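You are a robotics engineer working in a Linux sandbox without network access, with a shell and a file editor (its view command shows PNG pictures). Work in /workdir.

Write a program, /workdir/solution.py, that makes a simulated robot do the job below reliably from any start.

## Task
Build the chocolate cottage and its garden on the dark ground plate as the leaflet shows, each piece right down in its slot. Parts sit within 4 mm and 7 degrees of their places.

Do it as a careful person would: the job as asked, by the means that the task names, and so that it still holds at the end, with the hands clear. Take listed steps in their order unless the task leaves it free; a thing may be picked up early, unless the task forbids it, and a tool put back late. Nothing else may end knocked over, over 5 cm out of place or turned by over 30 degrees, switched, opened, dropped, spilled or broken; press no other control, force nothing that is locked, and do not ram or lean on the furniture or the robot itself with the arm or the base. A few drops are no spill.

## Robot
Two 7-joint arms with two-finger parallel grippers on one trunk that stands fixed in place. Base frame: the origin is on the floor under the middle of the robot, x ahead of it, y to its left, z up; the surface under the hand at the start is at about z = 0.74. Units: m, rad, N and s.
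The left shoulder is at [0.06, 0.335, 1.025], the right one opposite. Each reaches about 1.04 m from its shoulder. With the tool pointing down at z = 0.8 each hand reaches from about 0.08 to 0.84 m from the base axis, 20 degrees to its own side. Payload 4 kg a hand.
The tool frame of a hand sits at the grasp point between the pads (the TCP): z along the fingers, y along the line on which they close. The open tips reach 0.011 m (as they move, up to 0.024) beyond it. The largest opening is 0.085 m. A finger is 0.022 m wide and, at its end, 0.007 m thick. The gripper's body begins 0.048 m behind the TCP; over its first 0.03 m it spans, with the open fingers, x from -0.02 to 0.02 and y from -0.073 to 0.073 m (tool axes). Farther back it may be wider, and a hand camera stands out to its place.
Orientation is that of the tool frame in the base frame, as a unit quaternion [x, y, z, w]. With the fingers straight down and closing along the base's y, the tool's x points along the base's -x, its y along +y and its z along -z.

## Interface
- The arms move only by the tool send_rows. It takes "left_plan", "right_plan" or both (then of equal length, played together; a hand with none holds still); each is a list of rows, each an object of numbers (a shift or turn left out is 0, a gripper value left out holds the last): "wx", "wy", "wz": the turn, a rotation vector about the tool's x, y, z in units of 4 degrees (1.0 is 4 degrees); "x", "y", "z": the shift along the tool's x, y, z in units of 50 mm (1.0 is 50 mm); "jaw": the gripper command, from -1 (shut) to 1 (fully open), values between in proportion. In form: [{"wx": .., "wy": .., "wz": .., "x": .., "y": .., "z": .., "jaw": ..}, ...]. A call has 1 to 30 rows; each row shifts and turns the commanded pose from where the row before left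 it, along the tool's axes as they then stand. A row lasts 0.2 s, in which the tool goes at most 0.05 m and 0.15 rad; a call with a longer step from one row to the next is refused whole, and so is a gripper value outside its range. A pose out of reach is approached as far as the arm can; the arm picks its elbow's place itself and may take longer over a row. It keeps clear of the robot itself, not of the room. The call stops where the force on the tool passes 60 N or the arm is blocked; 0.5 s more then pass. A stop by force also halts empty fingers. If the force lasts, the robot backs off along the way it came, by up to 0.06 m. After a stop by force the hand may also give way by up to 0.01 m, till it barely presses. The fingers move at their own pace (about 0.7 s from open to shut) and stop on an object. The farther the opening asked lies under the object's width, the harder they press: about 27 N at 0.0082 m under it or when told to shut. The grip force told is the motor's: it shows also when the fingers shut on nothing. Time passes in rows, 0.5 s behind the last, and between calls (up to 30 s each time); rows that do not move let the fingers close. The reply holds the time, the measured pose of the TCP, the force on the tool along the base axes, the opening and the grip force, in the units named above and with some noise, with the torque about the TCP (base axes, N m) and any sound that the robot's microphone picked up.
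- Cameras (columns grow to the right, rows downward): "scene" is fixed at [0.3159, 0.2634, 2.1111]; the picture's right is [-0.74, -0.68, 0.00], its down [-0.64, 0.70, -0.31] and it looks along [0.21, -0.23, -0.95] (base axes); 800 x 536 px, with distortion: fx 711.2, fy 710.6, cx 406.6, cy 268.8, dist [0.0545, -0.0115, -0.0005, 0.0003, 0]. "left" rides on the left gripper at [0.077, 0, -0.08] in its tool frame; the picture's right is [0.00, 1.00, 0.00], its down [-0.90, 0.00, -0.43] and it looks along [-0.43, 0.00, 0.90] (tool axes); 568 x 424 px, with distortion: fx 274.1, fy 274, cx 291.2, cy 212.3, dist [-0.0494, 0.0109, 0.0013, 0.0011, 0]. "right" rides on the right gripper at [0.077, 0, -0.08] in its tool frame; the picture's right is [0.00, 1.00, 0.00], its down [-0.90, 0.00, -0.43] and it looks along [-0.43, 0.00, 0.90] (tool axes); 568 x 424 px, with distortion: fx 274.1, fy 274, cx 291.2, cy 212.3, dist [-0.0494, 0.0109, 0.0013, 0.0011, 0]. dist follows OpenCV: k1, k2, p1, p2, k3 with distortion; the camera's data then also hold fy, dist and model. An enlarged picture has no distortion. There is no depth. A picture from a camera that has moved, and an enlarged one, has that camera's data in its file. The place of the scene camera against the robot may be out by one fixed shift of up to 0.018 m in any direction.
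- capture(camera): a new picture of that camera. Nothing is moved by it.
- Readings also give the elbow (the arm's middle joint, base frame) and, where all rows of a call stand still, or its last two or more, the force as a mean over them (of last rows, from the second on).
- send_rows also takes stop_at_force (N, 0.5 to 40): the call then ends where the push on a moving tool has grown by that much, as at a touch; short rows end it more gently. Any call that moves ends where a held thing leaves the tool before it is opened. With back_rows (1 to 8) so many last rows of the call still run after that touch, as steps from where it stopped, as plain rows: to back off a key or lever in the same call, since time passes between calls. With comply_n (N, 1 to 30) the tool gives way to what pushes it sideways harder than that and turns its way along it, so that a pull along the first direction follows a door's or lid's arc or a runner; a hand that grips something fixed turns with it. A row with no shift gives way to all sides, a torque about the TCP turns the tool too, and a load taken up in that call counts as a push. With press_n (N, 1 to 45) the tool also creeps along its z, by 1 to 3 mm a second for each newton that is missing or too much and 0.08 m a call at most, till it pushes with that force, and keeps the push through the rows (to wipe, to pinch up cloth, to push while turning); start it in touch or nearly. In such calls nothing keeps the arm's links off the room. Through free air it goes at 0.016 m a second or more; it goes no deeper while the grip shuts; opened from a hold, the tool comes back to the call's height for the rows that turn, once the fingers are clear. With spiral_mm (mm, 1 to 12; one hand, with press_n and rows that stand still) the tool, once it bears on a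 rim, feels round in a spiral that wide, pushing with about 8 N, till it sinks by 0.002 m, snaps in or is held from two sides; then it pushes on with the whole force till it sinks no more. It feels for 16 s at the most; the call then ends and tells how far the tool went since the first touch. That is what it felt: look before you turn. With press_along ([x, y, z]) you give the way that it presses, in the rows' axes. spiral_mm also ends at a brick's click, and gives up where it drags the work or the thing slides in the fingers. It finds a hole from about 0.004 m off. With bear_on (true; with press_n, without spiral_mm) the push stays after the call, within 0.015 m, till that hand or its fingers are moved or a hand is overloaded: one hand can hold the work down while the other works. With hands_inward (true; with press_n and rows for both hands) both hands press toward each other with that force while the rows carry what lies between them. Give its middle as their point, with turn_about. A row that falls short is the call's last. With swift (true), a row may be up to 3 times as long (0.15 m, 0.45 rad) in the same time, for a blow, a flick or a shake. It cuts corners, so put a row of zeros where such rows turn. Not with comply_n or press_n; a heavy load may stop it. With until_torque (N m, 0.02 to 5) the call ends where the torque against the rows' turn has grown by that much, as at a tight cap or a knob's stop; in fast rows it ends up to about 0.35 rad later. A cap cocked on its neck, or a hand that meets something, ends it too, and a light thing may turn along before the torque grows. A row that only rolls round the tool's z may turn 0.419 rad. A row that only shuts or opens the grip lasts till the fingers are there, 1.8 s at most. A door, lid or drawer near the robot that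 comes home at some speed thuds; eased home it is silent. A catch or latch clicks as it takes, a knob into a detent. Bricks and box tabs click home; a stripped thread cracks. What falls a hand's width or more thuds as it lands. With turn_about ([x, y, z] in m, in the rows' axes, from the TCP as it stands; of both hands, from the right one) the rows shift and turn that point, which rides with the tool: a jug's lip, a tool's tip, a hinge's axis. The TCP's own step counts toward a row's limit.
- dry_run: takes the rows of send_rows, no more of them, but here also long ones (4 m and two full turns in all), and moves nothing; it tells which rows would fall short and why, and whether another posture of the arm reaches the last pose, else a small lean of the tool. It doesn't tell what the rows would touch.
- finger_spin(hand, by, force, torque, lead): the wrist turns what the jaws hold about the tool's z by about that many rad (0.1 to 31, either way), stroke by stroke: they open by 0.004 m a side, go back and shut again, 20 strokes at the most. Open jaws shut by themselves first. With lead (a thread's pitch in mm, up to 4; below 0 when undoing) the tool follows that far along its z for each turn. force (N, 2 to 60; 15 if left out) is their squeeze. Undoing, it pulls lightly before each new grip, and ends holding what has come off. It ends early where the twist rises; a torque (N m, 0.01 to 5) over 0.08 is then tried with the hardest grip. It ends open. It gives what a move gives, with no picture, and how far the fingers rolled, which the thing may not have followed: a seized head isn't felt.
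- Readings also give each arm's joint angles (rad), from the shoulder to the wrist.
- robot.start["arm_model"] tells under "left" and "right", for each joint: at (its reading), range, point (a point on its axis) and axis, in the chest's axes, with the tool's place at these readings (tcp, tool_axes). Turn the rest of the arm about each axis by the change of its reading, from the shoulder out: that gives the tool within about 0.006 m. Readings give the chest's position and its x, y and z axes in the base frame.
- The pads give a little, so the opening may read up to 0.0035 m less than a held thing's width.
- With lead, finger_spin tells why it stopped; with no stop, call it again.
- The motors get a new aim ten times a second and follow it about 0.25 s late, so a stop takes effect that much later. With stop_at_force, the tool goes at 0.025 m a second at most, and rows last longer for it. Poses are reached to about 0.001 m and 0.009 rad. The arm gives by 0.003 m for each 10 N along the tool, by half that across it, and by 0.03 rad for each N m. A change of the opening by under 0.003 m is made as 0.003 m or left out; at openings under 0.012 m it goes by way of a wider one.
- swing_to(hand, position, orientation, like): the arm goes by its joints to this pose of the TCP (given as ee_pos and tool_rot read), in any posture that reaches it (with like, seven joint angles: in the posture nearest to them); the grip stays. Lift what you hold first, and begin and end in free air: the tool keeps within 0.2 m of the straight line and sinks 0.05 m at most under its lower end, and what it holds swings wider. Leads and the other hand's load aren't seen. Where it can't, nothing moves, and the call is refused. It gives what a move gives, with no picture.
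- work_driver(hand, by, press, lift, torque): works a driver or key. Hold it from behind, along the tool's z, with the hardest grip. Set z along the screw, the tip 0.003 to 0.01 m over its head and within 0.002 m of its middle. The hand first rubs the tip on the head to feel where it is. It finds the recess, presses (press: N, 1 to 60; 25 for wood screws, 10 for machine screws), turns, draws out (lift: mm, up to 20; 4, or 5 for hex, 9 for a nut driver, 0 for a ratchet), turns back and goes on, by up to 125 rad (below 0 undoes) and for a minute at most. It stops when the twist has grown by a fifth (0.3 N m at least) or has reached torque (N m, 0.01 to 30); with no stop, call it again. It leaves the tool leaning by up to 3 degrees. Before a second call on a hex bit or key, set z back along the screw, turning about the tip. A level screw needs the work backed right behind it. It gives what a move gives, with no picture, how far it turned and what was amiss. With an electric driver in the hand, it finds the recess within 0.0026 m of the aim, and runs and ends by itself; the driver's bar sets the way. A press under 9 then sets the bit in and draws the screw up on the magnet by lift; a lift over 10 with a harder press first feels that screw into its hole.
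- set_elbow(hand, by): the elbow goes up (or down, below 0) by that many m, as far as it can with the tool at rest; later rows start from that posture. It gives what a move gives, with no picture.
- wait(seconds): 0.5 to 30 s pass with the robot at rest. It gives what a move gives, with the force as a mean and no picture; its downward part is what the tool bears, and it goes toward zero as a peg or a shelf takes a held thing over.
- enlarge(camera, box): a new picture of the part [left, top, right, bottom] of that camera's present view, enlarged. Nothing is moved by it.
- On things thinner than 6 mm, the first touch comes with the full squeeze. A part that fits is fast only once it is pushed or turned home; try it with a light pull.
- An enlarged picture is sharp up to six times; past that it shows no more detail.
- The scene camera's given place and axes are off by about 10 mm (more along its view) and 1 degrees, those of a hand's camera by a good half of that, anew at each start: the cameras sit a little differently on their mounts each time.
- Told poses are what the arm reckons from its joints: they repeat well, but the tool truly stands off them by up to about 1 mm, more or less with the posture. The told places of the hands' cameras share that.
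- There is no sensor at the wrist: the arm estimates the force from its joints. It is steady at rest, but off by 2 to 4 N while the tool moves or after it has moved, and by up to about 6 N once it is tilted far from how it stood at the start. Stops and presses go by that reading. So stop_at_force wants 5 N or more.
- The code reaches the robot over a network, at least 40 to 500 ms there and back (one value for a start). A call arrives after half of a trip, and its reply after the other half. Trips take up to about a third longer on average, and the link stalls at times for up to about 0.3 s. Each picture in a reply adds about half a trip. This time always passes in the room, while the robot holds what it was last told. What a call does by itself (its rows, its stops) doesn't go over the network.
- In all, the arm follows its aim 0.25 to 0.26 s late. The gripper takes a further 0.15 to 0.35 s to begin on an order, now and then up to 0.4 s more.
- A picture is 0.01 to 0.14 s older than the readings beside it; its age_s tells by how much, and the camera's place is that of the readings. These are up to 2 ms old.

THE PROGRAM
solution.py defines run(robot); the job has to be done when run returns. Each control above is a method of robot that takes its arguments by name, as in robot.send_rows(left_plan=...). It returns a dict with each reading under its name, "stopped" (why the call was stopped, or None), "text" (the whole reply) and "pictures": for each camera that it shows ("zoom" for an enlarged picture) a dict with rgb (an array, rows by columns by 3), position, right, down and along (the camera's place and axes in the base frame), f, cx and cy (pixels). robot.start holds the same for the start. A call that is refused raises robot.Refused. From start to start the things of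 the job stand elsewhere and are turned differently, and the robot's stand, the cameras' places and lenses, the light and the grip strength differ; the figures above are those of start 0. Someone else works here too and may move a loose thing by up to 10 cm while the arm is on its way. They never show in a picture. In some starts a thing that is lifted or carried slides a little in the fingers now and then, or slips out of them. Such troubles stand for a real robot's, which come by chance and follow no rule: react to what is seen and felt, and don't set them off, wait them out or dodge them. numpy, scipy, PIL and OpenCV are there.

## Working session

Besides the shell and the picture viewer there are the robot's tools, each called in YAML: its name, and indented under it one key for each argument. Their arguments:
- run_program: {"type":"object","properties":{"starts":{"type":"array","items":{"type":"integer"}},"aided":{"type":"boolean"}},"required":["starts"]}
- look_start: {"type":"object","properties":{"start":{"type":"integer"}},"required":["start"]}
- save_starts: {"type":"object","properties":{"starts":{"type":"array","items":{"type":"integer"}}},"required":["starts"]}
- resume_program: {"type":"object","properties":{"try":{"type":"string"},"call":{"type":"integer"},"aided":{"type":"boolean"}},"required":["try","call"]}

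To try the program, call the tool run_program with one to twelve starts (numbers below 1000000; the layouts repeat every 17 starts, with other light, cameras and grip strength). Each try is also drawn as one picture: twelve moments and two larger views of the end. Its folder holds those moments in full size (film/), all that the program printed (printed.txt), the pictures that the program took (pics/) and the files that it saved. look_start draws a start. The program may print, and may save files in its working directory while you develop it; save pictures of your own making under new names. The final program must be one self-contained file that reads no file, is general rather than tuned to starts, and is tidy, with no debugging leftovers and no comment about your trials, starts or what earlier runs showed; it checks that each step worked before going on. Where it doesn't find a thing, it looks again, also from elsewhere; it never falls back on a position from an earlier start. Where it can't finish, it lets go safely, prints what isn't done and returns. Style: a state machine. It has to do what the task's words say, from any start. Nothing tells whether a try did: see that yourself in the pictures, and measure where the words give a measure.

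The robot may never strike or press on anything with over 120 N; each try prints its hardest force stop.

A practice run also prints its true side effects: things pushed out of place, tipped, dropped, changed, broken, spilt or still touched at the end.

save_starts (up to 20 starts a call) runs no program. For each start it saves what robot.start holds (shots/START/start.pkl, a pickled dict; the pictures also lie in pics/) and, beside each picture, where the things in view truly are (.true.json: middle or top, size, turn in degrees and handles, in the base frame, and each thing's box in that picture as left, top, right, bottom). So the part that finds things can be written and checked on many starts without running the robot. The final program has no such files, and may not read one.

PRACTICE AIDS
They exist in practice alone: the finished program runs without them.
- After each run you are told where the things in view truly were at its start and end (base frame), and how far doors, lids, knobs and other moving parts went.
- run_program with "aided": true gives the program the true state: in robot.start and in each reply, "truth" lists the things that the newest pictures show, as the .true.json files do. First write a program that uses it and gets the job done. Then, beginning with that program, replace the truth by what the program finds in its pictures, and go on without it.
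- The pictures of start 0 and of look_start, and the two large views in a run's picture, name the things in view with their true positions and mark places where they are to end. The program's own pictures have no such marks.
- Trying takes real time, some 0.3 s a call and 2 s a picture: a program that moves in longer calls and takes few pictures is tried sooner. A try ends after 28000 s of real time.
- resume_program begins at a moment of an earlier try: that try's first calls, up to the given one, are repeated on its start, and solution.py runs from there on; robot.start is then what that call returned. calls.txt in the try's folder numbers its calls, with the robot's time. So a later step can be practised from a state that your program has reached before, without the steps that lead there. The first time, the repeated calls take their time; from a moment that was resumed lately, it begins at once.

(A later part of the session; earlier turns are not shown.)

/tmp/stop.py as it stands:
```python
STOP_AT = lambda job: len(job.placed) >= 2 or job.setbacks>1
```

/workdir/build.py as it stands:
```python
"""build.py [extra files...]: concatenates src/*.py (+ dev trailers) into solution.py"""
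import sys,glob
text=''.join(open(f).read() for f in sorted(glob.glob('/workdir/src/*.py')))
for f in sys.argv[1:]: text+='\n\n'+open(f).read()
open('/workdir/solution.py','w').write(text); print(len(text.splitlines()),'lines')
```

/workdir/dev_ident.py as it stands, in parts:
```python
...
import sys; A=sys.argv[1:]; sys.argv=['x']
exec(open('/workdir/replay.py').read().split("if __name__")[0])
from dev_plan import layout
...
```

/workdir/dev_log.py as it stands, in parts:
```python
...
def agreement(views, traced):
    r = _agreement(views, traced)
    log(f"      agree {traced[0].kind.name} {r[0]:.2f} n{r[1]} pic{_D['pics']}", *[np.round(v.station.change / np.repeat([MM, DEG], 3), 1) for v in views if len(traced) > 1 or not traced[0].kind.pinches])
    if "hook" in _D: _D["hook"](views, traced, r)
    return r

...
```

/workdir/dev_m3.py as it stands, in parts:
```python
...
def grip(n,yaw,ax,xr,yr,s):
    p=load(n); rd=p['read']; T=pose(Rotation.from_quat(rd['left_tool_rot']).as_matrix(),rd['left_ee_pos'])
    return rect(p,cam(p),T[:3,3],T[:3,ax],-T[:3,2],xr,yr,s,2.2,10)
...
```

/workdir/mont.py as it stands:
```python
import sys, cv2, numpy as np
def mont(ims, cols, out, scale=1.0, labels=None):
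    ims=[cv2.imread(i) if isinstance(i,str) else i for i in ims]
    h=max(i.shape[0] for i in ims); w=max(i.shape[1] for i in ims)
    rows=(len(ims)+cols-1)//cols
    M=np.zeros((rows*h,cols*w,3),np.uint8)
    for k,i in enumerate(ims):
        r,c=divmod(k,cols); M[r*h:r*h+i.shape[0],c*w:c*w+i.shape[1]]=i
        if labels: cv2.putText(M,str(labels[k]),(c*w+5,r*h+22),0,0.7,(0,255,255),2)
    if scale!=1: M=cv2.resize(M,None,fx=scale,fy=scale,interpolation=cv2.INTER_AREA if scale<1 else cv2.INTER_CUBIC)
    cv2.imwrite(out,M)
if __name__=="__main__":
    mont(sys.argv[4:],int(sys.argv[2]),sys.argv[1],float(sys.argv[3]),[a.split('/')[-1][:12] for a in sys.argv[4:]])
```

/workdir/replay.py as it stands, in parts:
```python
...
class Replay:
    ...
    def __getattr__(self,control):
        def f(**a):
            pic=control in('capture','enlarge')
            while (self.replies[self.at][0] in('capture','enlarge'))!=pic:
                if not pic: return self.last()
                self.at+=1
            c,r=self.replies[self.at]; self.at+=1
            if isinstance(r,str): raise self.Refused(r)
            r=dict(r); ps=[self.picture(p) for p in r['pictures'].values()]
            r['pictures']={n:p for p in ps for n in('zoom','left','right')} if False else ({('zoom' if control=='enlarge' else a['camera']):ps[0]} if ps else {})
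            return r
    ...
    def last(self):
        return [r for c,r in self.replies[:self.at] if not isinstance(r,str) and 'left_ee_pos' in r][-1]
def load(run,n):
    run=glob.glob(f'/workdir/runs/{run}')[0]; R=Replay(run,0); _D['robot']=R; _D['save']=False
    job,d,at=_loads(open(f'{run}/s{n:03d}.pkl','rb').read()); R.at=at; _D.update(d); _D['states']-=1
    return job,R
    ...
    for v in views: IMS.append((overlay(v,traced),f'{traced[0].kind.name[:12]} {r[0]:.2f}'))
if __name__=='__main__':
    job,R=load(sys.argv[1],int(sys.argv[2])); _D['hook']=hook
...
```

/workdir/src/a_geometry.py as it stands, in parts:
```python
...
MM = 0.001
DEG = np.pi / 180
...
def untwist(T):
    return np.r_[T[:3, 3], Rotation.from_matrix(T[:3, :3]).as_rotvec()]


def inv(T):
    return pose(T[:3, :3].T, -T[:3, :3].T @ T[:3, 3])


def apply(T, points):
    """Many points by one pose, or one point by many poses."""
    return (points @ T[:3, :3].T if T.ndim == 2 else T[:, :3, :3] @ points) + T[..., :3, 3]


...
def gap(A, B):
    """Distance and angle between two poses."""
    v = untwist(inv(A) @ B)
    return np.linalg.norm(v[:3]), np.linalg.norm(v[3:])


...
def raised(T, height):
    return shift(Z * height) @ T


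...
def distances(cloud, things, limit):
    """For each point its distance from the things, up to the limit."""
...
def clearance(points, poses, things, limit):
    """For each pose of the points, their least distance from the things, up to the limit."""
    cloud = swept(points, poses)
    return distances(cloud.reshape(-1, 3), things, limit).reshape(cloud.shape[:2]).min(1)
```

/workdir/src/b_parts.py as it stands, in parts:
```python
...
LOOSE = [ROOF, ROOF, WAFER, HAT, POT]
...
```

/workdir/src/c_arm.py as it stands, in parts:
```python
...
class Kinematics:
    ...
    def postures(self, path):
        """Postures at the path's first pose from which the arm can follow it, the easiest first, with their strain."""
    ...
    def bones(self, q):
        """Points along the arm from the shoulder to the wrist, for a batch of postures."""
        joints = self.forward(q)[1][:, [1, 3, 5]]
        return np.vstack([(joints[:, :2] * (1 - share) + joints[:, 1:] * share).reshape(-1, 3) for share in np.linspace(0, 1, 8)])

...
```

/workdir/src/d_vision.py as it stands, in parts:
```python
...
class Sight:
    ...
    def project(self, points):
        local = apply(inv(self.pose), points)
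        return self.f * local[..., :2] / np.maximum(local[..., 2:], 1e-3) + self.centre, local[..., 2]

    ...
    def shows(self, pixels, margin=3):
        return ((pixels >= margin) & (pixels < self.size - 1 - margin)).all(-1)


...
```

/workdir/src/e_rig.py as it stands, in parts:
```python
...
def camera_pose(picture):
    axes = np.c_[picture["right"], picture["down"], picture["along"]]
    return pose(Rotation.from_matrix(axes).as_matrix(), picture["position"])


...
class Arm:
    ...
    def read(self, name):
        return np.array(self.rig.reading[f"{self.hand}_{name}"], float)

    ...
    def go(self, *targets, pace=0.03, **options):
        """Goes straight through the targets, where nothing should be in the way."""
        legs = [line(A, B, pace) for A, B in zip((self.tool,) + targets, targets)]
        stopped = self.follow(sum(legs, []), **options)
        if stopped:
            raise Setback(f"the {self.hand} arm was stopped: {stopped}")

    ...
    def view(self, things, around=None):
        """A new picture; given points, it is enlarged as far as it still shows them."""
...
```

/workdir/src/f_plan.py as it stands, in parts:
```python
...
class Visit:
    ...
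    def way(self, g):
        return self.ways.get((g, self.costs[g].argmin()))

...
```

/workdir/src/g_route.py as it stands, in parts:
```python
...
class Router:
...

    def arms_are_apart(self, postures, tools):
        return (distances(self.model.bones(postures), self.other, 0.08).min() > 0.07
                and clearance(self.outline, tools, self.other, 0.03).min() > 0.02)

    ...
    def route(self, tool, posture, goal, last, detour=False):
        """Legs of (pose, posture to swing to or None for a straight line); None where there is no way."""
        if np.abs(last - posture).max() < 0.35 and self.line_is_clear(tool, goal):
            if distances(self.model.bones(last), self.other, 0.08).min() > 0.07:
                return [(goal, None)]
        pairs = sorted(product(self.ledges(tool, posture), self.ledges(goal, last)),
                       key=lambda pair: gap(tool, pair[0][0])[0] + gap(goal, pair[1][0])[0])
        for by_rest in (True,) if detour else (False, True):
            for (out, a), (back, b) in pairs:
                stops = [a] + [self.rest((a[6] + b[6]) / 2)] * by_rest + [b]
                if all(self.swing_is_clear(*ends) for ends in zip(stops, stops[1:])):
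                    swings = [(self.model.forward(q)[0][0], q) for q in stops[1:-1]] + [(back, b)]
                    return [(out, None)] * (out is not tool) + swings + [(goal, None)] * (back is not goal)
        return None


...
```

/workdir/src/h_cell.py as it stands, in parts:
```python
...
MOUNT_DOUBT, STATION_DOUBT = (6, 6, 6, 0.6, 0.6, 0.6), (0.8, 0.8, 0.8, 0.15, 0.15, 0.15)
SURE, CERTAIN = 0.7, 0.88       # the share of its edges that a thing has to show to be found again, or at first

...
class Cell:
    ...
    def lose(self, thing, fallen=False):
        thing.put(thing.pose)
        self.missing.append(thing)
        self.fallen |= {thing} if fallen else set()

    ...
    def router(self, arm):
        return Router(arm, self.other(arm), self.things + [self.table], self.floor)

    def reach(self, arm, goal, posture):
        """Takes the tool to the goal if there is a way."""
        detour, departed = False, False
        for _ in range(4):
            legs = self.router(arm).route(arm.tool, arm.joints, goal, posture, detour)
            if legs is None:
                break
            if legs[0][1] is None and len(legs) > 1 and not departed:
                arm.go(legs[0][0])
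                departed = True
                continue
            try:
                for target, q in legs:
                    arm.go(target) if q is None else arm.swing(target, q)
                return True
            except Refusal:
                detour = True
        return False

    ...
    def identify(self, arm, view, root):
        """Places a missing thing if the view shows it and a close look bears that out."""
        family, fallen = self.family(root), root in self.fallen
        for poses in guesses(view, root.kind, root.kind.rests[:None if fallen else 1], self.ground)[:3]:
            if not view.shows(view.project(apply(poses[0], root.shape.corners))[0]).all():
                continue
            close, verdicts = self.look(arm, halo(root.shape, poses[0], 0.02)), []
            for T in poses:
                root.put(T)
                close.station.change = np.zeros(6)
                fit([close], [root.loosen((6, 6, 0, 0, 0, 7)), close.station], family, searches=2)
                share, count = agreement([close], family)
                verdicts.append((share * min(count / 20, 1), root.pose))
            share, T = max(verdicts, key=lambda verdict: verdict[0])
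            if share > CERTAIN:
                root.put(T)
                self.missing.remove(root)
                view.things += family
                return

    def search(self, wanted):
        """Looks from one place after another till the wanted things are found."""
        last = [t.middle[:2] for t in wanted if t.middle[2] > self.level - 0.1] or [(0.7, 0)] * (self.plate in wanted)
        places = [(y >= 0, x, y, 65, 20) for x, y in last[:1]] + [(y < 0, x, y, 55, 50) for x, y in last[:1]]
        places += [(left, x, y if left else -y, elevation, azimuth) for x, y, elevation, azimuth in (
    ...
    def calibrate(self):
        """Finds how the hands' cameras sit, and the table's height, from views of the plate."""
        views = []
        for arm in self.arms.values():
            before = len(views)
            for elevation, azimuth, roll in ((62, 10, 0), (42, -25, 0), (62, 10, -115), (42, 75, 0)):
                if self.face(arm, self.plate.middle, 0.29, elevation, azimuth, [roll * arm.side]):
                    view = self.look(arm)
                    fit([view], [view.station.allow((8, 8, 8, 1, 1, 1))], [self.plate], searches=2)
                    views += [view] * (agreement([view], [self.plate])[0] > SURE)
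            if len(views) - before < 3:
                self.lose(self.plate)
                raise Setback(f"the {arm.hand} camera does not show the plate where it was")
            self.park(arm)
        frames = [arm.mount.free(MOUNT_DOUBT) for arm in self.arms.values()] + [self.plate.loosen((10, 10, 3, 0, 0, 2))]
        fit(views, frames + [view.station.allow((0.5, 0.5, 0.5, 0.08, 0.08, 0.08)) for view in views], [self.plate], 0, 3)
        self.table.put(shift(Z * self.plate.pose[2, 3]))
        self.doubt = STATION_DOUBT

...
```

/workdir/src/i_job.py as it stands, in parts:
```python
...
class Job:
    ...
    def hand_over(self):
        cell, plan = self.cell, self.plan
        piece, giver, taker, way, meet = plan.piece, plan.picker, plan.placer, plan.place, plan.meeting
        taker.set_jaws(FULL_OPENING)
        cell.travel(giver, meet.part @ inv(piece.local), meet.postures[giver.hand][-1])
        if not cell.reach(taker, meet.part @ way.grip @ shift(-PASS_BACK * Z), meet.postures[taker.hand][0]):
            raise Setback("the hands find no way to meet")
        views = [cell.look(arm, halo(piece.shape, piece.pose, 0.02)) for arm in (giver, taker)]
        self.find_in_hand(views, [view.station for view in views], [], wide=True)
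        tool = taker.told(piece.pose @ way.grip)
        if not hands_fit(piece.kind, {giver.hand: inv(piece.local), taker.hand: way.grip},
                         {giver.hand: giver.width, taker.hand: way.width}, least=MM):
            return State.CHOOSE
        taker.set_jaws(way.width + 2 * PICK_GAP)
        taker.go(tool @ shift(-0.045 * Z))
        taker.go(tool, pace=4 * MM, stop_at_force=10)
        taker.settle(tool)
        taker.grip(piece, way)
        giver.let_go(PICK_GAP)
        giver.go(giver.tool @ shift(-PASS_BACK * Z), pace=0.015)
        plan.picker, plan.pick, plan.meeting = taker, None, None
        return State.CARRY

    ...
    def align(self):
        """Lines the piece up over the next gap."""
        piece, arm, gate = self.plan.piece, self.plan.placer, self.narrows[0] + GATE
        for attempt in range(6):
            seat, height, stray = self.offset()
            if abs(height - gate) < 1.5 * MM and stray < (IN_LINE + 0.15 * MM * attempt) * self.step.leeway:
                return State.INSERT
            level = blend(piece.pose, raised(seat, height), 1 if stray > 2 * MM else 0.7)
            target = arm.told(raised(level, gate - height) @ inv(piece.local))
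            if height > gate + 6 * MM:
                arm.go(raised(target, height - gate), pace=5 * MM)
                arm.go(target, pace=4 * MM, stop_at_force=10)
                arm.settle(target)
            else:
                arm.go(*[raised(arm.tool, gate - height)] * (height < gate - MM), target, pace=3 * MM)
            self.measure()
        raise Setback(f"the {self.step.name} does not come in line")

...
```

```bash
cd /workdir; python3 - <<'E'
p='src/h_cell.py'; s=open(p).read()
s=s.replace('''            if not view.shows(view.project(apply(poses[0], root.shape.corners))[0]).all():
                continue
''','''            if view.shows(view.project(apply(poses[0], root.shape.skin))[0]).mean() < 0.85:
                continue
''')
s=s.replace('''                view.things += family
                return
''','''                view.things += family
                for thing in self.things:
                    if thing.parent is None and thing.kind in LOOSE and thing is not root:
                        if distances(thing.corners, family, MM).min() < -2 * MM:
                            self.lose(thing, thing in self.fallen)
                return
''')
s=s.replace("SURE, CERTAIN = 0.7, 0.88 ","SURE, CERTAIN = 0.7, 0.85 ")
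s=s.replace('''                    views += [view] * (agreement([view], [self.plate])[0] > SURE)
''','''                    if agreement([view], [self.plate])[0] > SURE:
                        views.append(view)
''')
s=s.replace('''    def reach(self, arm, goal, posture):
        """Takes the tool to the goal if there is a way."""
        detour, departed = False, False
''','''    def reach(self, arm, goal, posture, apart=0.02):
        """Takes the tool to the goal if there is a way, and if the other hand is so far from it."""
        if not self.router(arm).arms_are_apart(posture, [goal], apart):
            return False
        detour, departed = False, False
''')
open(p,'w').write(s)
p='src/g_route.py'; s=open(p).read()
s=s.replace('''    def arms_are_apart(self, postures, tools):''','''    def arms_are_apart(self, postures, tools, least=0.02):''')
s=s.replace("clearance(self.outline, tools, self.other, 0.03).min() > 0.02)","clearance(self.outline, tools, self.other, 0.03).min() > least)")
s=s.replace('''            if distances(self.model.bones(last), self.other, 0.08).min() > 0.07:
                return [(goal, None)]
''','''            return [(goal, None)]
''')
open(p,'w').write(s)
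p='src/i_job.py'; s=open(p).read()
s=s.replace("meet.postures[taker.hand][0]):","meet.postures[taker.hand][0], 3 * MM):")
s=s.replace("arm.go(*[raised(arm.tool, gate - height)] * (height < gate - MM), target, pace=3 * MM)","arm.go(*[raised(arm.tool, gate - height)] * bool(height < gate - MM), target, pace=3 * MM)")
open(p,'w').write(s)
E
echo 'STOP_AT = lambda job: job.setbacks>1' > /tmp/stop.py; python3 build.py dev_log.py /tmp/stop.py
```

```text
2037 lines
```

run_program:
  starts: [0,1,3]
  aided: true

```text
start 0: the program ran to its end; ended at 319 s after 209 calls; force stops 0; side effects: ct gable0 is still touched; picture: runs/011_start0/film.png
truly, at the start (base frame, m): chocolate ground plate middle [0.722, -0.071, 0.748], turned -95.0 degrees; chocolate gable middle [0.709, 0.341, 0.792], turned -82.0 degrees; chocolate gable middle [0.66, 0.334, 0.792], turned -82.0 degrees; chocolate side wall middle [0.61, 0.327, 0.775], turned -82.0 degrees; chocolate side wall middle [0.561, 0.32, 0.775], turned -82.0 degrees; pink chocolate door middle [0.578, 0.201, 0.77], turned -82.0 degrees; chocolate chimney middle [0.711, 0.22, 0.799], turned -82.0 degrees; toadstool stalk middle [0.642, 0.21, 0.76], turned -82.0 degrees; lower tree half middle [0.662, -0.295, 0.787], turned -98.0 degrees; upper tree half middle [0.65, -0.384, 0.794], turned -98.0 degrees; chocolate fence middle [0.613, -0.288, 0.762], turned -98.0 degrees; chocolate fence middle [0.6, -0.377, 0.762], turned -98.0 degrees; chocolate fence middle [0.563, -0.281, 0.762], turned -98.0 degrees; chocolate roof middle [0.789, -0.274, 0.749], turned -93.0 degrees; chocolate roof middle [0.832, -0.379, 0.749], turned -111.0 degrees; wafer roll middle [0.726, -0.507, 0.745],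 turned -119.0 degrees
truly, at the end (base frame, m): chocolate ground plate middle [0.722, -0.071, 0.748], turned -95.0 degrees; chocolate gable middle [0.697, -0.074, 0.807], turned -95.0 degrees; chocolate gable middle [0.79, -0.083, 0.796], turned -96.0 degrees; chocolate side wall middle [0.61, 0.327, 0.775], turned -82.0 degrees; pink chocolate door middle [0.578, 0.201, 0.77], turned -82.0 degrees; chocolate chimney middle [0.711, 0.22, 0.799], turned -82.0 degrees; toadstool stalk middle [0.642, 0.21, 0.76], turned -82.0 degrees; lower tree half middle [0.662, -0.295, 0.787], turned -98.0 degrees; upper tree half middle [0.65, -0.384, 0.794], turned -98.0 degrees; chocolate fence middle [0.613, -0.288, 0.762], turned -98.0 degrees; chocolate fence middle [0.6, -0.377, 0.762], turned -98.0 degrees; chocolate fence middle [0.563, -0.281, 0.762], turned -98.0 degrees; chocolate roof middle [0.789, -0.274, 0.749], turned -93.0 degrees; chocolate roof middle [0.832, -0.379, 0.749], turned -111.0 degrees; wafer roll middle [0.726, -0.507, 0.745], turned -119.0 degrees; chimney top middle [0.79, 0.294, 0.749], turned -73.0 degrees
Setback in ALIGN: the back gable does not come in line
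The back gable is in its place.
Setback in ALIGN: the front gable does not come in line
Setback in ALIGN: the plate is not where it was
END t 318.2 calls 209 pics 95 cpu 38

start 1: the program ran to its end; ended at 179 s after 102 calls; force stops 0; side effects: ct gable1 is still touched; picture: runs/011_start1/film.png
truly, at the start (base frame, m): chocolate ground plate middle [0.705, -0.03, 0.748], turned -64.0 degrees; chocolate gable middle [0.7, 0.329, 0.792], turned -93.0 degrees; chocolate gable middle [0.65, 0.331, 0.792], turned -93.0 degrees; chocolate side wall middle [0.6, 0.334, 0.775], turned -93.0 degrees; chocolate side wall middle [0.55, 0.337, 0.775], turned -93.0 degrees; pink chocolate door middle [0.543, 0.217, 0.77], turned -93.0 degrees; chocolate chimney middle [0.678, 0.21, 0.799], turned -93.0 degrees; toadstool stalk middle [0.608, 0.214, 0.76], turned -93.0 degrees; lower tree half middle [0.677, -0.336, 0.787], turned -97.0 degrees; upper tree half middle [0.665, -0.426, 0.794], turned -97.0 degrees; chocolate fence middle [0.627, -0.33, 0.762], turned -97.0 degrees; chocolate fence middle [0.616, -0.419, 0.762], turned -97.0 degrees; chocolate fence middle [0.578, -0.324, 0.762], turned -97.0 degrees; chocolate roof middle [0.83, -0.28, 0.749], turned -86.0 degrees; chocolate roof middle [0.87, -0.384, 0.749], turned -97.0 degrees; wafer roll middle [0.785, -0.482, 0.745], turned -90.0 degrees
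truly, at the end (base frame, m): chocolate ground plate middle [0.705, -0.03, 0.748], turned -64.0 degrees; chocolate gable middle [0.7, 0.329, 0.792], turned -93.0 degrees; chocolate gable middle [0.768, -0.007, 0.808], turned -65.0 degrees; chocolate side wall middle [0.6, 0.334, 0.775], turned -93.0 degrees; chocolate side wall middle [0.55, 0.337, 0.775], turned -93.0 degrees; chocolate chimney middle [0.678, 0.21, 0.799], turned -93.0 degrees; toadstool stalk middle [0.608, 0.214, 0.76], turned -93.0 degrees; lower tree half middle [0.677, -0.336, 0.787], turned -97.0 degrees; upper tree half middle [0.665, -0.426, 0.794], turned -97.0 degrees; chocolate fence middle [0.627, -0.33, 0.762], turned -97.0 degrees; chocolate fence middle [0.616, -0.419, 0.762], turned -97.0 degrees; chocolate fence middle [0.578, -0.324, 0.762], turned -97.0 degrees; chocolate roof middle [0.83, -0.28, 0.749], turned -86.0 degrees; chocolate roof middle [0.87, -0.384, 0.749], turned -97.0 degrees; wafer roll middle [0.785, -0.482, 0.745], turned -90.0 degrees; chimney top middle [0.785, 0.319, 0.749], turned -68.0 degrees
Setback in ALIGN: the back gable does not come in line
Setback in ALIGN: the back gable does not come in line
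END t 178.5 calls 102 pics 53 cpu 22

start 3: the program ran to its end; ended at 269 s after 172 calls; force stops 0; side effects: ct gable0 is still touched; picture: runs/011_start3/film.png
truly, at the start (base frame, m): chocolate ground plate middle [0.733, -0.051, 0.748], turned -79.0 degrees; chocolate gable middle [0.687, 0.321, 0.792], turned -86.0 degrees; chocolate gable middle [0.637, 0.318, 0.792], turned -86.0 degrees; chocolate side wall middle [0.587, 0.314, 0.775], turned -86.0 degrees; chocolate side wall middle [0.537, 0.31, 0.775], turned -86.0 degrees; pink chocolate door middle [0.546, 0.191, 0.77], turned -86.0 degrees; chocolate chimney middle [0.681, 0.201, 0.799], turned -86.0 degrees; toadstool stalk middle [0.611, 0.195, 0.76], turned -86.0 degrees; lower tree half middle [0.65, -0.273, 0.787], turned -81.0 degrees; upper tree half middle [0.665, -0.362, 0.794], turned -81.0 degrees; chocolate fence middle [0.601, -0.281, 0.762], turned -81.0 degrees; chocolate fence middle [0.616, -0.37, 0.762], turned -81.0 degrees; chocolate fence middle [0.552, -0.289, 0.762], turned -81.0 degrees; chocolate roof middle [0.778, -0.278, 0.749], turned -100.0 degrees; chocolate roof middle [0.792, -0.383, 0.749], turned -92.0 degrees; wafer roll middle [0.692, -0.506, 0.745], turned -71.0 degrees
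truly, at the end (base frame, m): chocolate ground plate middle [0.733, -0.051, 0.748], turned -79.0 degrees; chocolate gable middle [0.711, -0.06, 0.808], turned -78.0 degrees; chocolate gable middle [0.801, -0.043, 0.796], turned -79.0 degrees; chocolate side wall middle [0.587, 0.314, 0.775], turned -86.0 degrees; chocolate side wall middle [0.537, 0.31, 0.775], turned -86.0 degrees; pink chocolate door middle [0.546, 0.191, 0.77], turned -86.0 degrees; chocolate chimney middle [0.681, 0.201, 0.799], turned -86.0 degrees; toadstool stalk middle [0.611, 0.195, 0.76], turned -86.0 degrees; lower tree half middle [0.65, -0.273, 0.787], turned -81.0 degrees; upper tree half middle [0.665, -0.362, 0.794], turned -81.0 degrees; chocolate fence middle [0.601, -0.281, 0.762], turned -81.0 degrees; chocolate fence middle [0.616, -0.37, 0.762], turned -81.0 degrees; chocolate fence middle [0.552, -0.289, 0.762], turned -81.0 degrees; chocolate roof middle [0.778, -0.278, 0.749], turned -100.0 degrees; chocolate roof middle [0.792, -0.383, 0.749], turned -92.0 degrees; wafer roll middle [0.692, -0.506, 0.745], turned -71.0 degrees
Setback in ALIGN: the back gable does not come in line
The back gable is in its place.
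Setback in ALIGN: the front gable does not come in line
Setback in ALIGN: the front gable does not come in line
END t 268.0 calls 172 pics 83 cpu 30
```

```bash
cd /workdir; sed -n '/== 6 CARRY/,$p' runs/011_start0/log.txt | cut -c1-170 | head -120
```

```text
== 6 CARRY [back gable] call 79 t 171 cpu 24
   80 send_ r n3  [ 512.6  -47.1 1018. ] F [-1.  1. -2.] open 7.5 26.5 t 172  
   81 send_ r n6  [ 418.9 -105.7 1128.5] F [-1. -0. -2.] open 7.5 26.9 t 174  
   82 swing r n0  [ 740.4 -113.2 1023.6] F [-2.  2. -2.] open 7.5 27.1 t 181  dq 0.02
   83 send_ r n6  [787.7 -98.3 882.1] F [-2.  0. -2.] open 7.5 26.9 t 182  
   84 send_ l n1 jaw [545.2  77.1 976.5] F [-1. -0.  0.] open 85.3 0.1 t 184  
   85 swing l n0  [681.8  -6.2 945. ] F [-1.  0. -0.] open 85.3 0.0 t 191  dq 0.01
   86 send_ l n3  [725.7 -29.  894.6] F [-0.  0.  1.] open 85.3 0.3 t 192  
      agree ground plate 0.99 n504 pic34 [-0.3  0.4  0.3 -0.  -0.  -0. ] [ 0.3  0.4 -0.  -0.   0.   0. ]
      agree gable 0.91 n142 pic34
    MEASURE h 40.5 stray 2.51 off [ 2.4   0.68 40.47  0.66 -0.05  0.04] inhand [ 0.37 -0.6  -0.96  0.04  0.05 -0.68] plate [721.93 -71.87 -95.34]
== 7 ALIGN [back gable] call 88 t 192 cpu 25
   89 send_ r n1  [789.1 -97.3 881.5] F [-3.  1. -1.] open 7.5 26.6 t 194  
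   90 send_ r n8  [788.7 -97.  853.3] F [-1.  1. -0.] open 7.5 26.5 t 197  
      agree ground plate 0.89 n490 pic36 [-0.2  0.4  0.3 -0.  -0.  -0. ] [ 0.2  0.3 -0.  -0.   0.   0. ]
      agree gable 0.90 n129 pic36
    MEASURE h 11.7 stray 0.85 off [-0.05  0.8  11.75  0.16  0.33  0.08] inhand [ 0.33 -0.57 -1.06  0.1   0.19 -0.64] plate [721.78 -71.86 -95.35]
   93 send_ r n1  [788.9 -97.  853.2] F [-1.  1. -1.] open 7.5 26.5 t 198  
      agree ground plate 0.89 n488 pic38 [-0.4  0.4  0.4 -0.  -0.  -0. ] [ 0.3  0.3  0.1 -0.   0.   0. ]
      agree gable 0.92 n129 pic38
    MEASURE h 11.4 stray 1.15 off [ 0.92  0.63 11.38 -0.22 -0.05  0.07] inhand [ 0.19 -0.51 -1.25  0.14  0.21 -0.57] plate [721.94 -71.85 -95.35]
   96 send_ r n1  [788.8 -97.5 852.5] F [-0. -0. -1.] open 7.5 27.2 t 200  
      agree ground plate 0.89 n494 pic40 [-0.2  0.4  0.3 -0.  -0.  -0. ] [ 0.3  0.3 -0.  -0.   0.   0. ]
      agree gable 0.90 n130 pic40
    MEASURE h 11.2 stray 1.03 off [ 0.33  0.91 11.21  0.08  0.33  0.09] inhand [ 0.43 -0.5  -1.17  0.14  0.22 -0.56] plate [721.8  -71.87 -95.36]
   99 send_ r n1  [789.1 -97.6 852.8] F [ 0.  1. -1.] open 7.5 26.9 t 202  
      agree ground plate 0.89 n491 pic42 [-0.3  0.5  0.4 -0.  -0.  -0. ] [ 0.3  0.4 -0.  -0.   0.   0. ]
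      agree gable 0.90 n131 pic42
    MEASURE h 11.9 stray 1.50 off [ 1.26  0.77 11.89 -0.25 -0.11  0.06] inhand [ 0.48 -0.51 -1.25  0.13  0.18 -0.58] plate [721.82 -71.84 -95.35]
   102 send_ r n1  [789.2 -97.9 853.5] F [-2.  0. -1.] open 7.5 26.8 t 203  
      agree ground plate 0.89 n492 pic44 [-0.2  0.4  0.3 -0.  -0.  -0. ] [ 0.3  0.3 -0.1 -0.   0.   0. ]
      agree gable 0.91 n129 pic44
    MEASURE h 11.9 stray 1.88 off [ 0.75  1.42 11.9   0.14  0.24 -0.43] inhand [ 0.37 -0.54 -1.03  0.14  0.17 -0.57] plate [721.78 -71.87 -95.36]
   105 send_ r n1  [788.7 -97.2 852.3] F [-1.  2. -2.] open 7.5 27.3 t 205  
      agree ground plate 0.88 n493 pic46 [-0.2  0.4  0.3 -0.  -0.  -0. ] [ 0.2  0.3 -0.  -0.   0.   0. ]
      agree gable 0.91 n129 pic46
    MEASURE h 10.7 stray 0.97 off [ 0.62  0.68 10.71  0.12  0.25  0.09] inhand [ 0.3  -0.56 -1.2   0.13  0.17 -0.59] plate [721.81 -71.87 -95.36]
  SETBACK the back gable does not come in line
== 8 RECOVER [back gable] call 107 t 205 cpu 27
   108 send_ r n10  [789.2 -96.8 944. ] F [-2.  2. -2.] open 7.5 26.9 t 208  
== 9 CHOOSE [back gable] call 108 t 208 cpu 27
    PLAN 1.6 right - -> right w8 tilt 60 back 0 rise 40 cpu 0.0
== 10 CARRY [back gable] call 108 t 208 cpu 27
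   109 send_ r n3  [788.3 -98.  880. ] F [-1.  2. -2.] open 7.5 27.3 t 210  
      agree ground plate 0.99 n498 pic48 [-0.2  0.3  0.1 -0.  -0.  -0. ] [ 0.2  0.3 -0.1 -0.   0.   0. ]
      agree gable 0.93 n143 pic48
    MEASURE h 38.7 stray 1.52 off [ 1.4  -0.36 38.74  0.04 -0.3  -0.3 ] inhand [ 0.29 -0.57  0.1  -0.49 -0.14  0.01] plate [721.6  -71.85 -95.39]
== 11 ALIGN [back gable] call 111 t 210 cpu 28
   112 send_ r n1  [788.7 -96.8 879.7] F [-1.  2. -2.] open 7.5 26.8 t 212  
   113 send_ r n7  [788.3 -97.1 852.6] F [-2.  2.  0.] open 7.5 27.1 t 214  
      agree ground plate 0.89 n491 pic50 [-0.4  0.4  0.4 -0.  -0.  -0. ] [ 0.3  0.3  0.  -0.   0.   0. ]
      agree gable 0.91 n133 pic50
    MEASURE h 11.2 stray 1.00 off [ 0.87 -0.13 11.17  0.01 -0.19  0.46] inhand [ 0.21 -0.17 -0.02 -0.18 -0.06 -0.08] plate [721.83 -71.9  -95.36]
   116 send_ r n1  [788.9 -98.  852.6] F [-0.  1. -2.] open 7.5 26.6 t 215  
      agree ground plate 0.89 n498 pic52 [-0.3  0.3  0.4 -0.  -0.  -0. ] [ 0.2  0.4  0.  -0.   0.   0. ]
      agree gable 0.91 n129 pic52
    MEASURE h 11.3 stray 1.50 off [ 0.92  1.14 11.33  0.29  0.23  0.05] inhand [ 0.12 -0.04  0.09 -0.07  0.03 -0.05] plate [721.86 -71.96 -95.36]
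   119 send_ r n1  [788.7 -97.7 852.3] F [-0.  2. -3.] open 7.5 26.8 t 217  
      agree ground plate 0.89 n492 pic54 [-0.3  0.3  0.4 -0.  -0.  -0. ] [ 0.2  0.3  0.  -0.   0.   0. ]
      agree gable 0.92 n131 pic54
    MEASURE h 11.0 stray 1.57 off [ 1.46  0.52 10.97 -0.13 -0.19  0.06] inhand [ 0.06  0.01 -0.07 -0.01 -0.02  0.01] plate [721.84 -71.96 -95.35]
   122 send_ r n1  [788.8 -97.7 853.4] F [-0.  1. -3.] open 7.5 27.0 t 219  
      agree ground plate 0.89 n491 pic56 [-0.3  0.3  0.3 -0.  -0.  -0. ] [ 0.2  0.3  0.  -0.   0.   0. ]
      agree gable 0.92 n130 pic56
    MEASURE h 11.9 stray 1.53 off [ 1.43  0.5  11.9  -0.13 -0.2   0.07] inhand [ 0.16  0.   -0.   -0.01 -0.01  0.  ] plate [721.84 -71.92 -95.35]
   125 send_ r n1  [788.9 -97.6 853.2] F [-1.  1. -2.] open 7.5 27.7 t 220  
      agree ground plate 0.88 n492 pic58 [-0.2  0.4  0.4 -0.  -0.  -0. ] [ 0.2  0.3 -0.  -0.   0.   0. ]
      agree gable 0.95 n126 pic58
    MEASURE h 11.2 stray 0.45 off [ 0.42 -0.01 11.22 -0.17  0.24 -0.12] inhand [ 0.29 -0.06 -0.22 -0.06  0.03 -0.08] plate [721.8  -71.86 -95.36]
== 12 INSERT [back gable] call 127 t 220 cpu 29
   128 send_ r n7  [788.9 -97.4 840.4] F [-1.  2. -0.] open 7.5 26.5 t 223  
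      agree ground plate 0.91 n520 pic60 [-0.2  0.6  0.4 -0.  -0.  -0. ] [ 0.3  0.3 -0.1 -0.   0.   0. ]
      agree gable 0.93 n111 pic60
    MEASURE h -0.7 stray 1.26 off [ 0.56  1.05 -0.71  0.1   0.16 -0.11] inhand [ 0.16 -0.11 -0.08 -0.11 -0.02 -0.27] plate [721.71 -71.78 -95.36]
== 13 RELEASE [back gable] call 130 t 223 cpu 30
   131 send_ r n1 jaw [789.  -97.3 839.8] F [-0.  2. -0.] open 14.7 0.0 t 225  
   132 send_ r n5  [788.7 -97.6 870.4] F [-2.  1. -3.] open 14.7 0.1 t 227  
   133 send_ r n1  [788.4 -96.8 879.1] F [-1.  1. -2.] open 14.7 0.0 t 228  
== 14 CHECK [back gable] call 133 t 228 cpu 30
   134 send_ r n1 jaw [788.8 -97.  879.3] F [-2.  1. -0.] open 85.3 0.0 t 230  
      agree ground plate 0.95 n515 pic62 [-0.4  0.6  0.6 -0.  -0.  -0. ] [ 0.4  0.3  0.1 -0.   0.   0. ]
      agree gable 0.93 n138 pic62
    AT gable [789.1 -83.6 795.4] yaw -95.7 tilt 0.1
    SEAT back gable [ 0.3   0.05 -0.68  0.06  0.13 -0.39]
    TRUE chocolate gable [790. -83. 796.] -96.0 0
== 15 CHOOSE [front gable] call 136 t 230 cpu 30
    PLAN 1.8 left w8 tilt 45 back 0 rise 132 -> left w8 tilt 45 back 0 rise 116 cpu 1.1
== 16 LOCATE [front gable] call 136 t 230 cpu 31
   137 send_ l n3  [681.9  -4.6 944.5] F [-1. -0.  0.] open 85.3 0.0 t 233  
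   138 swing l n0  [ 590.9  384.2 1095.9] F [-1.  0. -1.] open 85.3 0.0 t 239  dq 0.04
   139 send_ l n6  [701.4 393.7 985.6] F [-2. -0. -0.] open 85.3 0.1 t 241  
      agree house rack 0.94 n345 pic63 [ 0.  -0.3 -0.9  0.  -0.   0. ]
      agree gable 1.00 n48 pic63
    AT gable [708.8 340.5 792.1] yaw -81.8 tilt 0.0
    TRUE chocolate gable [709. 341. 792.] -82.0 0
== 17 PICK [front gable] call 140 t 241 cpu 32
   141 send_ l n1 jaw [701.3 393.6 985.2] F [-2.  0. -0.] open 20.0 0.0 t 243  
   142 send_ l n2  [705.6 362.4 953.9] F [-2.  1.  0.] open 20.0 0.0 t 244  
   143 send_ l n30  [705.3 362.9 834.7] F [-3.  0.  1.] open 20.0 0.1 t 251  
   144 send_ l n3  [706.  363.  823.2] F [-1.  0.  0.] open 20.0 0.1 t 252  
   145 send_ l n1  [705.1 363.8 823.3] F [-1.  0. -0.] open 20.0 0.0 t 253  
   146 send_ l n1  [705.5 362.  821.8] F [-0. -0. -0.] open 20.0 0.0 t 254  
   147 send_ l n1 jaw [705.7 362.2 822.1] F [-0. -0. -0.] open 8.0 27.5 t 255  
   148 send_ l n3  [705.3 362.3 836.4] F [-1. -0. -2.] open 8.0 27.1 t 256  
   149 send_ l n4  [705.8 362.5 953.7] F [-2.  1. -2.] open 8.0 27.2 t 258  
== 18 CARRY [front gable] call 149 t 258 cpu 32
   150 send_ r n1  [788.3 -97.3 893.3] F [-2.  2. -2.] open 85.3 0.0 t 259  
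   151 send_ r n1  [788.4 -96.9 895.1] F [-1.  2. -2.] open 85.3 0.1 t 260  
   152 swing r n0  [ 399.5 -399.8 1019.8] F [-1.  0.  0.] open 85.3 0.0 t 264  dq 0.01
   153 send_ l n1  [706.  363.1 958.4] F [-1. -0. -1.] open 8.0 26.5 t 265  
   154 send_ l n1  [706.  363.1 958.1] F [-1. -0. -1.] open 8.0 26.7 t 266  
   155 swing l n0  [ 656.8  -25.5 1008.2] F [-2.  0. -1.] open 8.0 26.6 t 269  dq 0.02
   156 send_ l n3  [699.1 -53.1 941.7] F [-1. -0. -1.] open 8.0 27.2 t 270  
   157 swing r n0  [ 609.9 -105.5  908.3] F [-1.  0. -0.] open 85.3 0.0 t 274  dq 0.05
      agree ground plate 0.98 n394 pic65 [-0.3 -0.2 -0.4  0.  -0.   0. ] [ 0.1 -0.1 -0.2  0.   0.  -0. ]
      agree gable 0.88 n133 pic65
    MEASURE h 116.0 stray 0.31 off [ -0.02  -0.09 116.04   0.56   0.26  -0.11] inhand [ 0.21 -0.53 -0.54  0.43 -0.22  0.36] plate [722.08 -71.79 -95.35]
== 19 ALIGN [front gable] call 159 t 274 cpu 33
   160 send_ l n1  [699.2 -52.9 941. ] F [-1.  0. -1.] open 8.0 26.7 t 276  
   161 send_ l n27  [698.8 -49.9 836.3] F [-1.  1.  0.] open 8.0 26.6 t 282  
```

```bash
cd /workdir; sed -n '/CARRY/,$p' runs/011_start1/log.txt | grep -v agree| cut -c1-170 | head -50
```

```text
== 5 CARRY [back gable] call 52 t 134 cpu 16
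   53 send_ l n1  [649.7 346.4 971.2] F [ 0. -0. -2.] open 8.2 40.2 t 135  
   54 swing l n0  [ 717.9   27.4 1020.7] F [ 1. -1. -2.] open 8.2 39.8 t 139  dq 0.03
   55 send_ l n6  [763.6   8.5 879.4] F [ 0.  1. -1.] open 8.2 39.7 t 141  
   56 swing r n0  [628.4 -54.  933.1] F [ 0. -2. -0.] open 85.3 0.1 t 144  dq 0.05
    MEASURE h 39.8 stray 1.84 off [ 0.53 -1.56 39.79 -0.68  0.4  -0.31] inhand [-1.3  -0.18  0.35  0.55  0.26  0.54] plate [705.86 -30.39 -64.48]
== 6 ALIGN [back gable] call 58 t 144 cpu 17
   59 send_ l n1  [763.3   7.1 879.1] F [ 0. -0.  0.] open 8.2 39.7 t 146  
   60 send_ l n8  [763.3   6.  850.8] F [ 1. -0. -1.] open 8.2 39.8 t 148  
   61 send_ l n1  [762.9   6.9 851.2] F [ 1.  1. -2.] open 8.2 40.0 t 149  
    MEASURE h 11.8 stray 1.39 off [-0.91  0.89 11.76 -0.03  0.32 -0.24] inhand [-1.34 -0.18  0.65  0.45  0.16  0.41] plate [705.81 -30.51 -64.49]
   64 send_ l n1  [763.7   6.2 851.2] F [ 1.  1. -1.] open 8.2 40.0 t 151  
    MEASURE h 11.1 stray 1.90 off [-1.64  0.78 11.14 -0.1   0.29  0.24] inhand [-1.5  -0.14  0.32  0.53  0.16  0.44] plate [705.83 -30.41 -64.47]
   67 send_ l n1  [762.4   5.5 850.2] F [ 0.  2. -2.] open 8.2 39.5 t 153  
    MEASURE h 11.1 stray 2.03 off [-1.21  1.45 11.06 -0.09 -0.16  0.23] inhand [-1.32 -0.15  0.35  0.57  0.23  0.49] plate [705.79 -30.38 -64.47]
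   70 send_ l n1  [762.5   7.1 849.8] F [ 0.  2. -2.] open 8.2 39.7 t 155  
    MEASURE h 10.7 stray 1.00 off [ 0.02  0.82 10.66 -0.09 -0.22 -0.26] inhand [-1.11 -0.17  0.26  0.59  0.19  0.5 ] plate [705.81 -30.54 -64.48]
   73 send_ l n1  [763.4   6.1 851.2] F [-0.  1. -1.] open 8.2 40.0 t 157  
    MEASURE h 11.5 stray 1.98 off [-1.72  0.75 11.55 -0.01  0.29 -0.29] inhand [-1.47 -0.18  0.37  0.43  0.2   0.43] plate [705.74 -30.34 -64.48]
   76 send_ l n1  [762.9   5.9 850.7] F [-0.  0. -1.] open 8.2 40.1 t 159  
    MEASURE h 11.1 stray 2.12 off [-1.76  1.03 11.15 -0.08  0.3   0.2 ] inhand [-1.4  -0.18  0.34  0.48  0.25  0.44] plate [705.69 -30.39 -64.47]
  SETBACK the back gable does not come in line
== 7 RECOVER [back gable] call 78 t 159 cpu 19
   79 send_ l n10  [763.    5.9 942.2] F [ 0.  1. -1.] open 8.2 39.6 t 162  
== 8 CHOOSE [back gable] call 79 t 162 cpu 19
    PLAN 0.5 left - -> left w8 tilt 30 back 0 rise 40 cpu 0.0
== 9 CARRY [back gable] call 79 t 162 cpu 19
   80 send_ l n3  [763.4   7.3 879.7] F [-1.  2. -2.] open 8.2 40.3 t 164  
    MEASURE h 40.4 stray 1.06 off [-0.59  0.82 40.42  0.   -0.03  0.08] inhand [ 0.3   0.09  0.07  0.11 -0.08  0.07] plate [705.82 -30.37 -64.48]
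== 10 ALIGN [back gable] call 82 t 164 cpu 20
   83 send_ l n1  [762.7   5.4 879. ] F [-0.  2. -1.] open 8.2 39.5 t 166  
   84 send_ l n8  [762.4   7.5 850.8] F [-1. -1. -1.] open 8.2 39.0 t 168  
   85 send_ l n1  [762.8   6.1 850.6] F [-1. -1. -1.] open 8.2 39.9 t 169  
    MEASURE h 11.5 stray 1.43 off [-0.8   1.12 11.45  0.08 -0.04  0.1 ] inhand [ 0.15  0.02 -0.05  0.03 -0.06  0.01] plate [705.75 -30.38 -64.48]
   88 send_ l n1  [762.8   6.3 850.7] F [-1. -1. -2.] open 8.2 39.5 t 171  
    MEASURE h 11.4 stray 1.49 off [-0.8   1.18 11.35  0.12 -0.02  0.11] inhand [ 0.12  0.04  0.06  0.01 -0.03 -0.02] plate [705.73 -30.38 -64.48]
   91 send_ l n1  [762.8   6.8 850.8] F [-0. -1. -2.] open 8.2 39.8 t 173  
    MEASURE h 11.2 stray 1.39 off [-1.32  0.33 11.21 -0.38  0.3   0.13] inhand [ 0.18  0.    0.35 -0.06 -0.13 -0.07] plate [705.76 -30.33 -64.47]
   94 send_ l n1  [763.2   6.3 850.8] F [-0. -0. -2.] open 8.2 40.8 t 175  
    MEASURE h 10.9 stray 1.59 off [-1.41  0.57 10.87 -0.05  0.05 -0.2 ] inhand [-0.01 -0.02  0.53 -0.13 -0.14 -0.1 ] plate [705.71 -30.44 -64.47]
   97 send_ l n1  [762.9   6.  850.3] F [-1. -0. -2.] open 8.2 40.1 t 177  
    MEASURE h 11.1 stray 1.71 off [-1.43  0.76 11.05 -0.13  0.11 -0.24] inhand [ 0.06 -0.03  0.15 -0.06 -0.05 -0.03] plate [705.74 -30.4  -64.46]
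   100 send_ l n1  [762.7   5.9 851.4] F [ 0. -1. -3.] open 8.2 39.7 t 178  
    MEASURE h 11.8 stray 2.03 off [-1.4   1.3  11.77 -0.06  0.15 -0.24] inhand [-0.11 -0.01  0.31 -0.09 -0.03 -0.05] plate [705.74 -30.44 -64.48]
  SETBACK the back gable does not come in line
== 11 RECOVER [back gable] call 102 t 178 cpu 22
```

```bash
cd /workdir; cat > /tmp/t3.py <<'E'
import sys; sys.argv=['x']
exec(open('/workdir/replay.py').read().split("if __name__")[0])
job,R=load('011_start1',6); arm=job.cell.arms['left']; u=np.repeat([MM,DEG],3)
last=None
for c,r in R.replies[R.at-2:R.at+22]:
    if isinstance(r,str): continue
    txt=c+' '+str('left_ee_pos' in r)
    if 'left_ee_pos' in r: job.cell.rig.reading=r; txt+=str(np.array(r['left_ee_pos'])*1000)+str(r['left_tool_rot'])
    for p in r['pictures'].values():
        T=camera_pose(p)@inv(arm.nominal)
        if gap(T,arm.tool)[0]<0.02: txt+=' cam '+str(T[:3,3]*1000)+str(untwist(inv(arm.tool)@T)/u)
    print(txt)
print(R.replies[R.at+2][1]['text'])
E
python3 /tmp/t3.py
```

```text
capture False cam [763.09   7.82 879.01][0.63 0.66 0.24 0.02 0.1  0.04]
enlarge False
send_rows True[763.3   7.1 879.1][0.82, -0.513, 0.215, 0.136]
send_rows True[763.3   6.  850.8][0.817, -0.514, 0.217, 0.142]
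send_rows True[762.9   6.9 851.2][0.817, -0.515, 0.217, 0.143]
capture False cam [762.34   5.71 851.02][0.63 1.01 0.59 0.04 0.04 0.03]
enlarge False
send_rows True[763.7   6.2 851.2][0.819, -0.511, 0.218, 0.142]
capture False cam [762.84   4.93 850.23][ 0.17  1.32  1.24 -0.   -0.02  0.06]
enlarge False
send_rows True[762.4   5.5 850.2][0.82, -0.512, 0.213, 0.14]
capture False cam [762.16   4.53 850.17][ 0.65  0.64  0.41  0.05  0.09 -0.01]
enlarge False
send_rows True[762.5   7.1 849.8][0.818, -0.515, 0.212, 0.141]
capture False cam [762.29   5.68 849.59][0.93 0.8  0.78 0.04 0.08 0.05]
enlarge False
send_rows True[763.4   6.1 851.2][0.817, -0.515, 0.216, 0.143]
capture False cam [762.91   5.12 850.75][0.35 0.86 0.74 0.1  0.07 0.06]
enlarge False
send_rows True[762.9   5.9 850.7][0.819, -0.512, 0.217, 0.142]
capture False cam [762.27   4.75 850.16][ 0.38  1.07  0.86  0.07  0.01 -0.02]
enlarge False
send_rows True[763.    5.9 942.2][0.819, -0.512, 0.217, 0.142]
send_rows True[763.4   7.3 879.7][0.819, -0.512, 0.214, 0.142]
time_s: 149.3
left_ee_pos: [0.7629, 0.0069, 0.8512]
left_tool_rot: [0.817, -0.515, 0.217, 0.143]
left_force: [1.0, 0.7, -2.0]
left_moment: [-0.11, 0.14, -0.04]
left_opening: 0.0082
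left_gripper_force: 40.0
left_joint angles: [0.031, 1.183, -0.785, 0.834, 0.401, 0.906, 0.677]
left_elbow: [0.448, 0.3251, 1.1881]
right_ee_pos: [0.6286, -0.0545, 0.9328]
right_tool_rot: [-0.165, 0.94, 0.051, 0.294]
right_force: [0.4, -1.6, -0.2]
right_moment: [0.03, -0.12, -0.06]
right_opening: 0.0853
right_gripper_force: 0.1
right_joint angles: [-0.182, 0.895, -1.215, 1.698, 1.503, 0.913, 1.92]
right_elbow: [0.377, -0.3979, 1.2931]
left joints allow a turn about the tool's z of: [2.618, -4.189]
chest position: [-0.0002, 0.0002, 1.0248]
chest axes: [[1.0, 0.0, 0.0], [0.0, 1.0, 0.0], [0.0, 0.0, 1.0]]
```

```bash
cd /workdir; cat > /tmp/t3.py <<'E'
import sys; sys.argv=['x']
exec(open('/workdir/replay.py').read().split("if __name__")[0])
u=np.repeat([MM,DEG],3)
for run in ('011_start1','011_start0','011_start3'):
    job,R=load(run,1); D={'left':[],'right':[]}
    for c,r in R.replies:
        if isinstance(r,str): continue
        if 'left_ee_pos' in r: job.cell.rig.reading=r
        for p in r['pictures'].values():
            for h,arm in job.cell.arms.items():
                T=camera_pose(p)@inv(arm.nominal)
                if gap(T,arm.tool)[0]<0.02: D[h].append(untwist(inv(arm.tool)@T)/u)
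    for h,d in D.items():
        d=np.array(d); print(run,h,len(d),'mean',d.mean(0),'std',d.std(0), 'nominal',job.cell.arms[h].nominal[:3,3]*1000)
    print(np.array(D['left'])[:14,:3].T)
print({k:v for k,v in p.items()})
import json; print(json.load(open('/workdir/runs/011_start1/pics/000_left.json')))
E
python3 /tmp/t3.py
```

```text
011_start1 left 30 mean [0.4  0.53 0.41 0.01 0.01 0.04] std [0.28 0.42 0.32 0.05 0.06 0.04] nominal [ 76.96  -0.57 -79.84]
011_start1 right 23 mean [ 0.03  0.21  0.02 -0.01  0.04 -0.01] std [0.22 0.41 0.15 0.05 0.02 0.05] nominal [ 76.57  -0.47 -80.23]
[[ 0.27  0.3  -0.44  0.32  0.72 -0.41  0.35  0.34  0.35  0.35  0.35  0.35  0.35  0.35]
 [ 0.13  0.08 -0.13 -0.23  0.69  0.74  0.2   0.17  0.16  0.18  0.17  0.16  0.16  0.16]
 [ 0.52  0.14 -0.53  0.18  0.84  0.24  0.31  0.19  0.2   0.19  0.2   0.2   0.2   0.2 ]]
011_start0 left 50 mean [-0.4   0.59  0.02 -0.01  0.06  0.01] std [0.28 0.61 0.38 0.05 0.07 0.12] nominal [ 77.77  -0.48 -79.73]
011_start0 right 45 mean [-0.34  0.21 -0.34 -0.02 -0.   -0.  ] std [0.27 0.39 0.26 0.04 0.04 0.04] nominal [ 77.21  -0.67 -80.39]
[[-0.7  -0.43 -0.1  -0.07 -0.07 -0.19 -0.17 -0.46 -0.51  0.02 -0.07 -0.05 -0.05 -0.05]
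 [ 0.65  0.7   0.12  0.68  0.75  0.7   0.54  1.49  0.09  0.57  0.64  0.6   0.6   0.6 ]
 [-0.51 -0.51 -0.12 -0.18 -0.53  0.18  0.02  0.02 -0.01  0.03 -0.02 -0.11 -0.11 -0.11]]
011_start3 left 44 mean [-0.88 -0.85 -0.46 -0.09  0.03 -0.04] std [0.43 0.49 0.37 0.07 0.06 0.06] nominal [ 76.91   1.02 -79.79]
011_start3 right 39 mean [-0.51 -0.14 -0.05 -0.    0.01 -0.03] std [0.48 0.56 0.31 0.05 0.08 0.05] nominal [ 77.71   1.03 -80.58]
[[-1.34 -1.08 -0.28 -0.31 -0.19  0.17 -0.65 -1.42  1.05 -0.95 -0.9  -0.97 -0.97 -0.97]
 [-0.66 -0.45 -0.43 -0.03  0.12  0.24  0.19 -1.   -1.21 -0.27 -0.24 -0.28 -0.28 -0.28]
 [-1.02 -0.71 -0.11 -0.69 -0.93  0.16  0.17 -0.27 -0.71 -0.52 -0.65 -0.54 -0.54 -0.54]]
{'position': array([ 0.56, -0.18,  0.92]), 'right': array([-0.64,  0.77,  0.01]), 'down': array([0.39, 0.31, 0.87]), 'along': array([ 0.67,  0.56, -0.49]), 'f': 395.7, 'cx': 290.6, 'cy': 255.3, 'age_s': 0.108, 'index': 82}
{'position': [0.43, 0.1952, 1.1138], 'right': [-0.0003, 1.0, 0.0], 'down': [0.9014, 0.0002, 0.4329], 'along': [0.4329, 0.0001, -0.9014], 'f': 274.1, 'cx': 291.2, 'cy': 212.3, 'fy': 274.0, 'dist': [-0.0494, 0.0109, 0.0013, 0.0011, 0], 'model': 'radial', 'age_s': 0.05}
```

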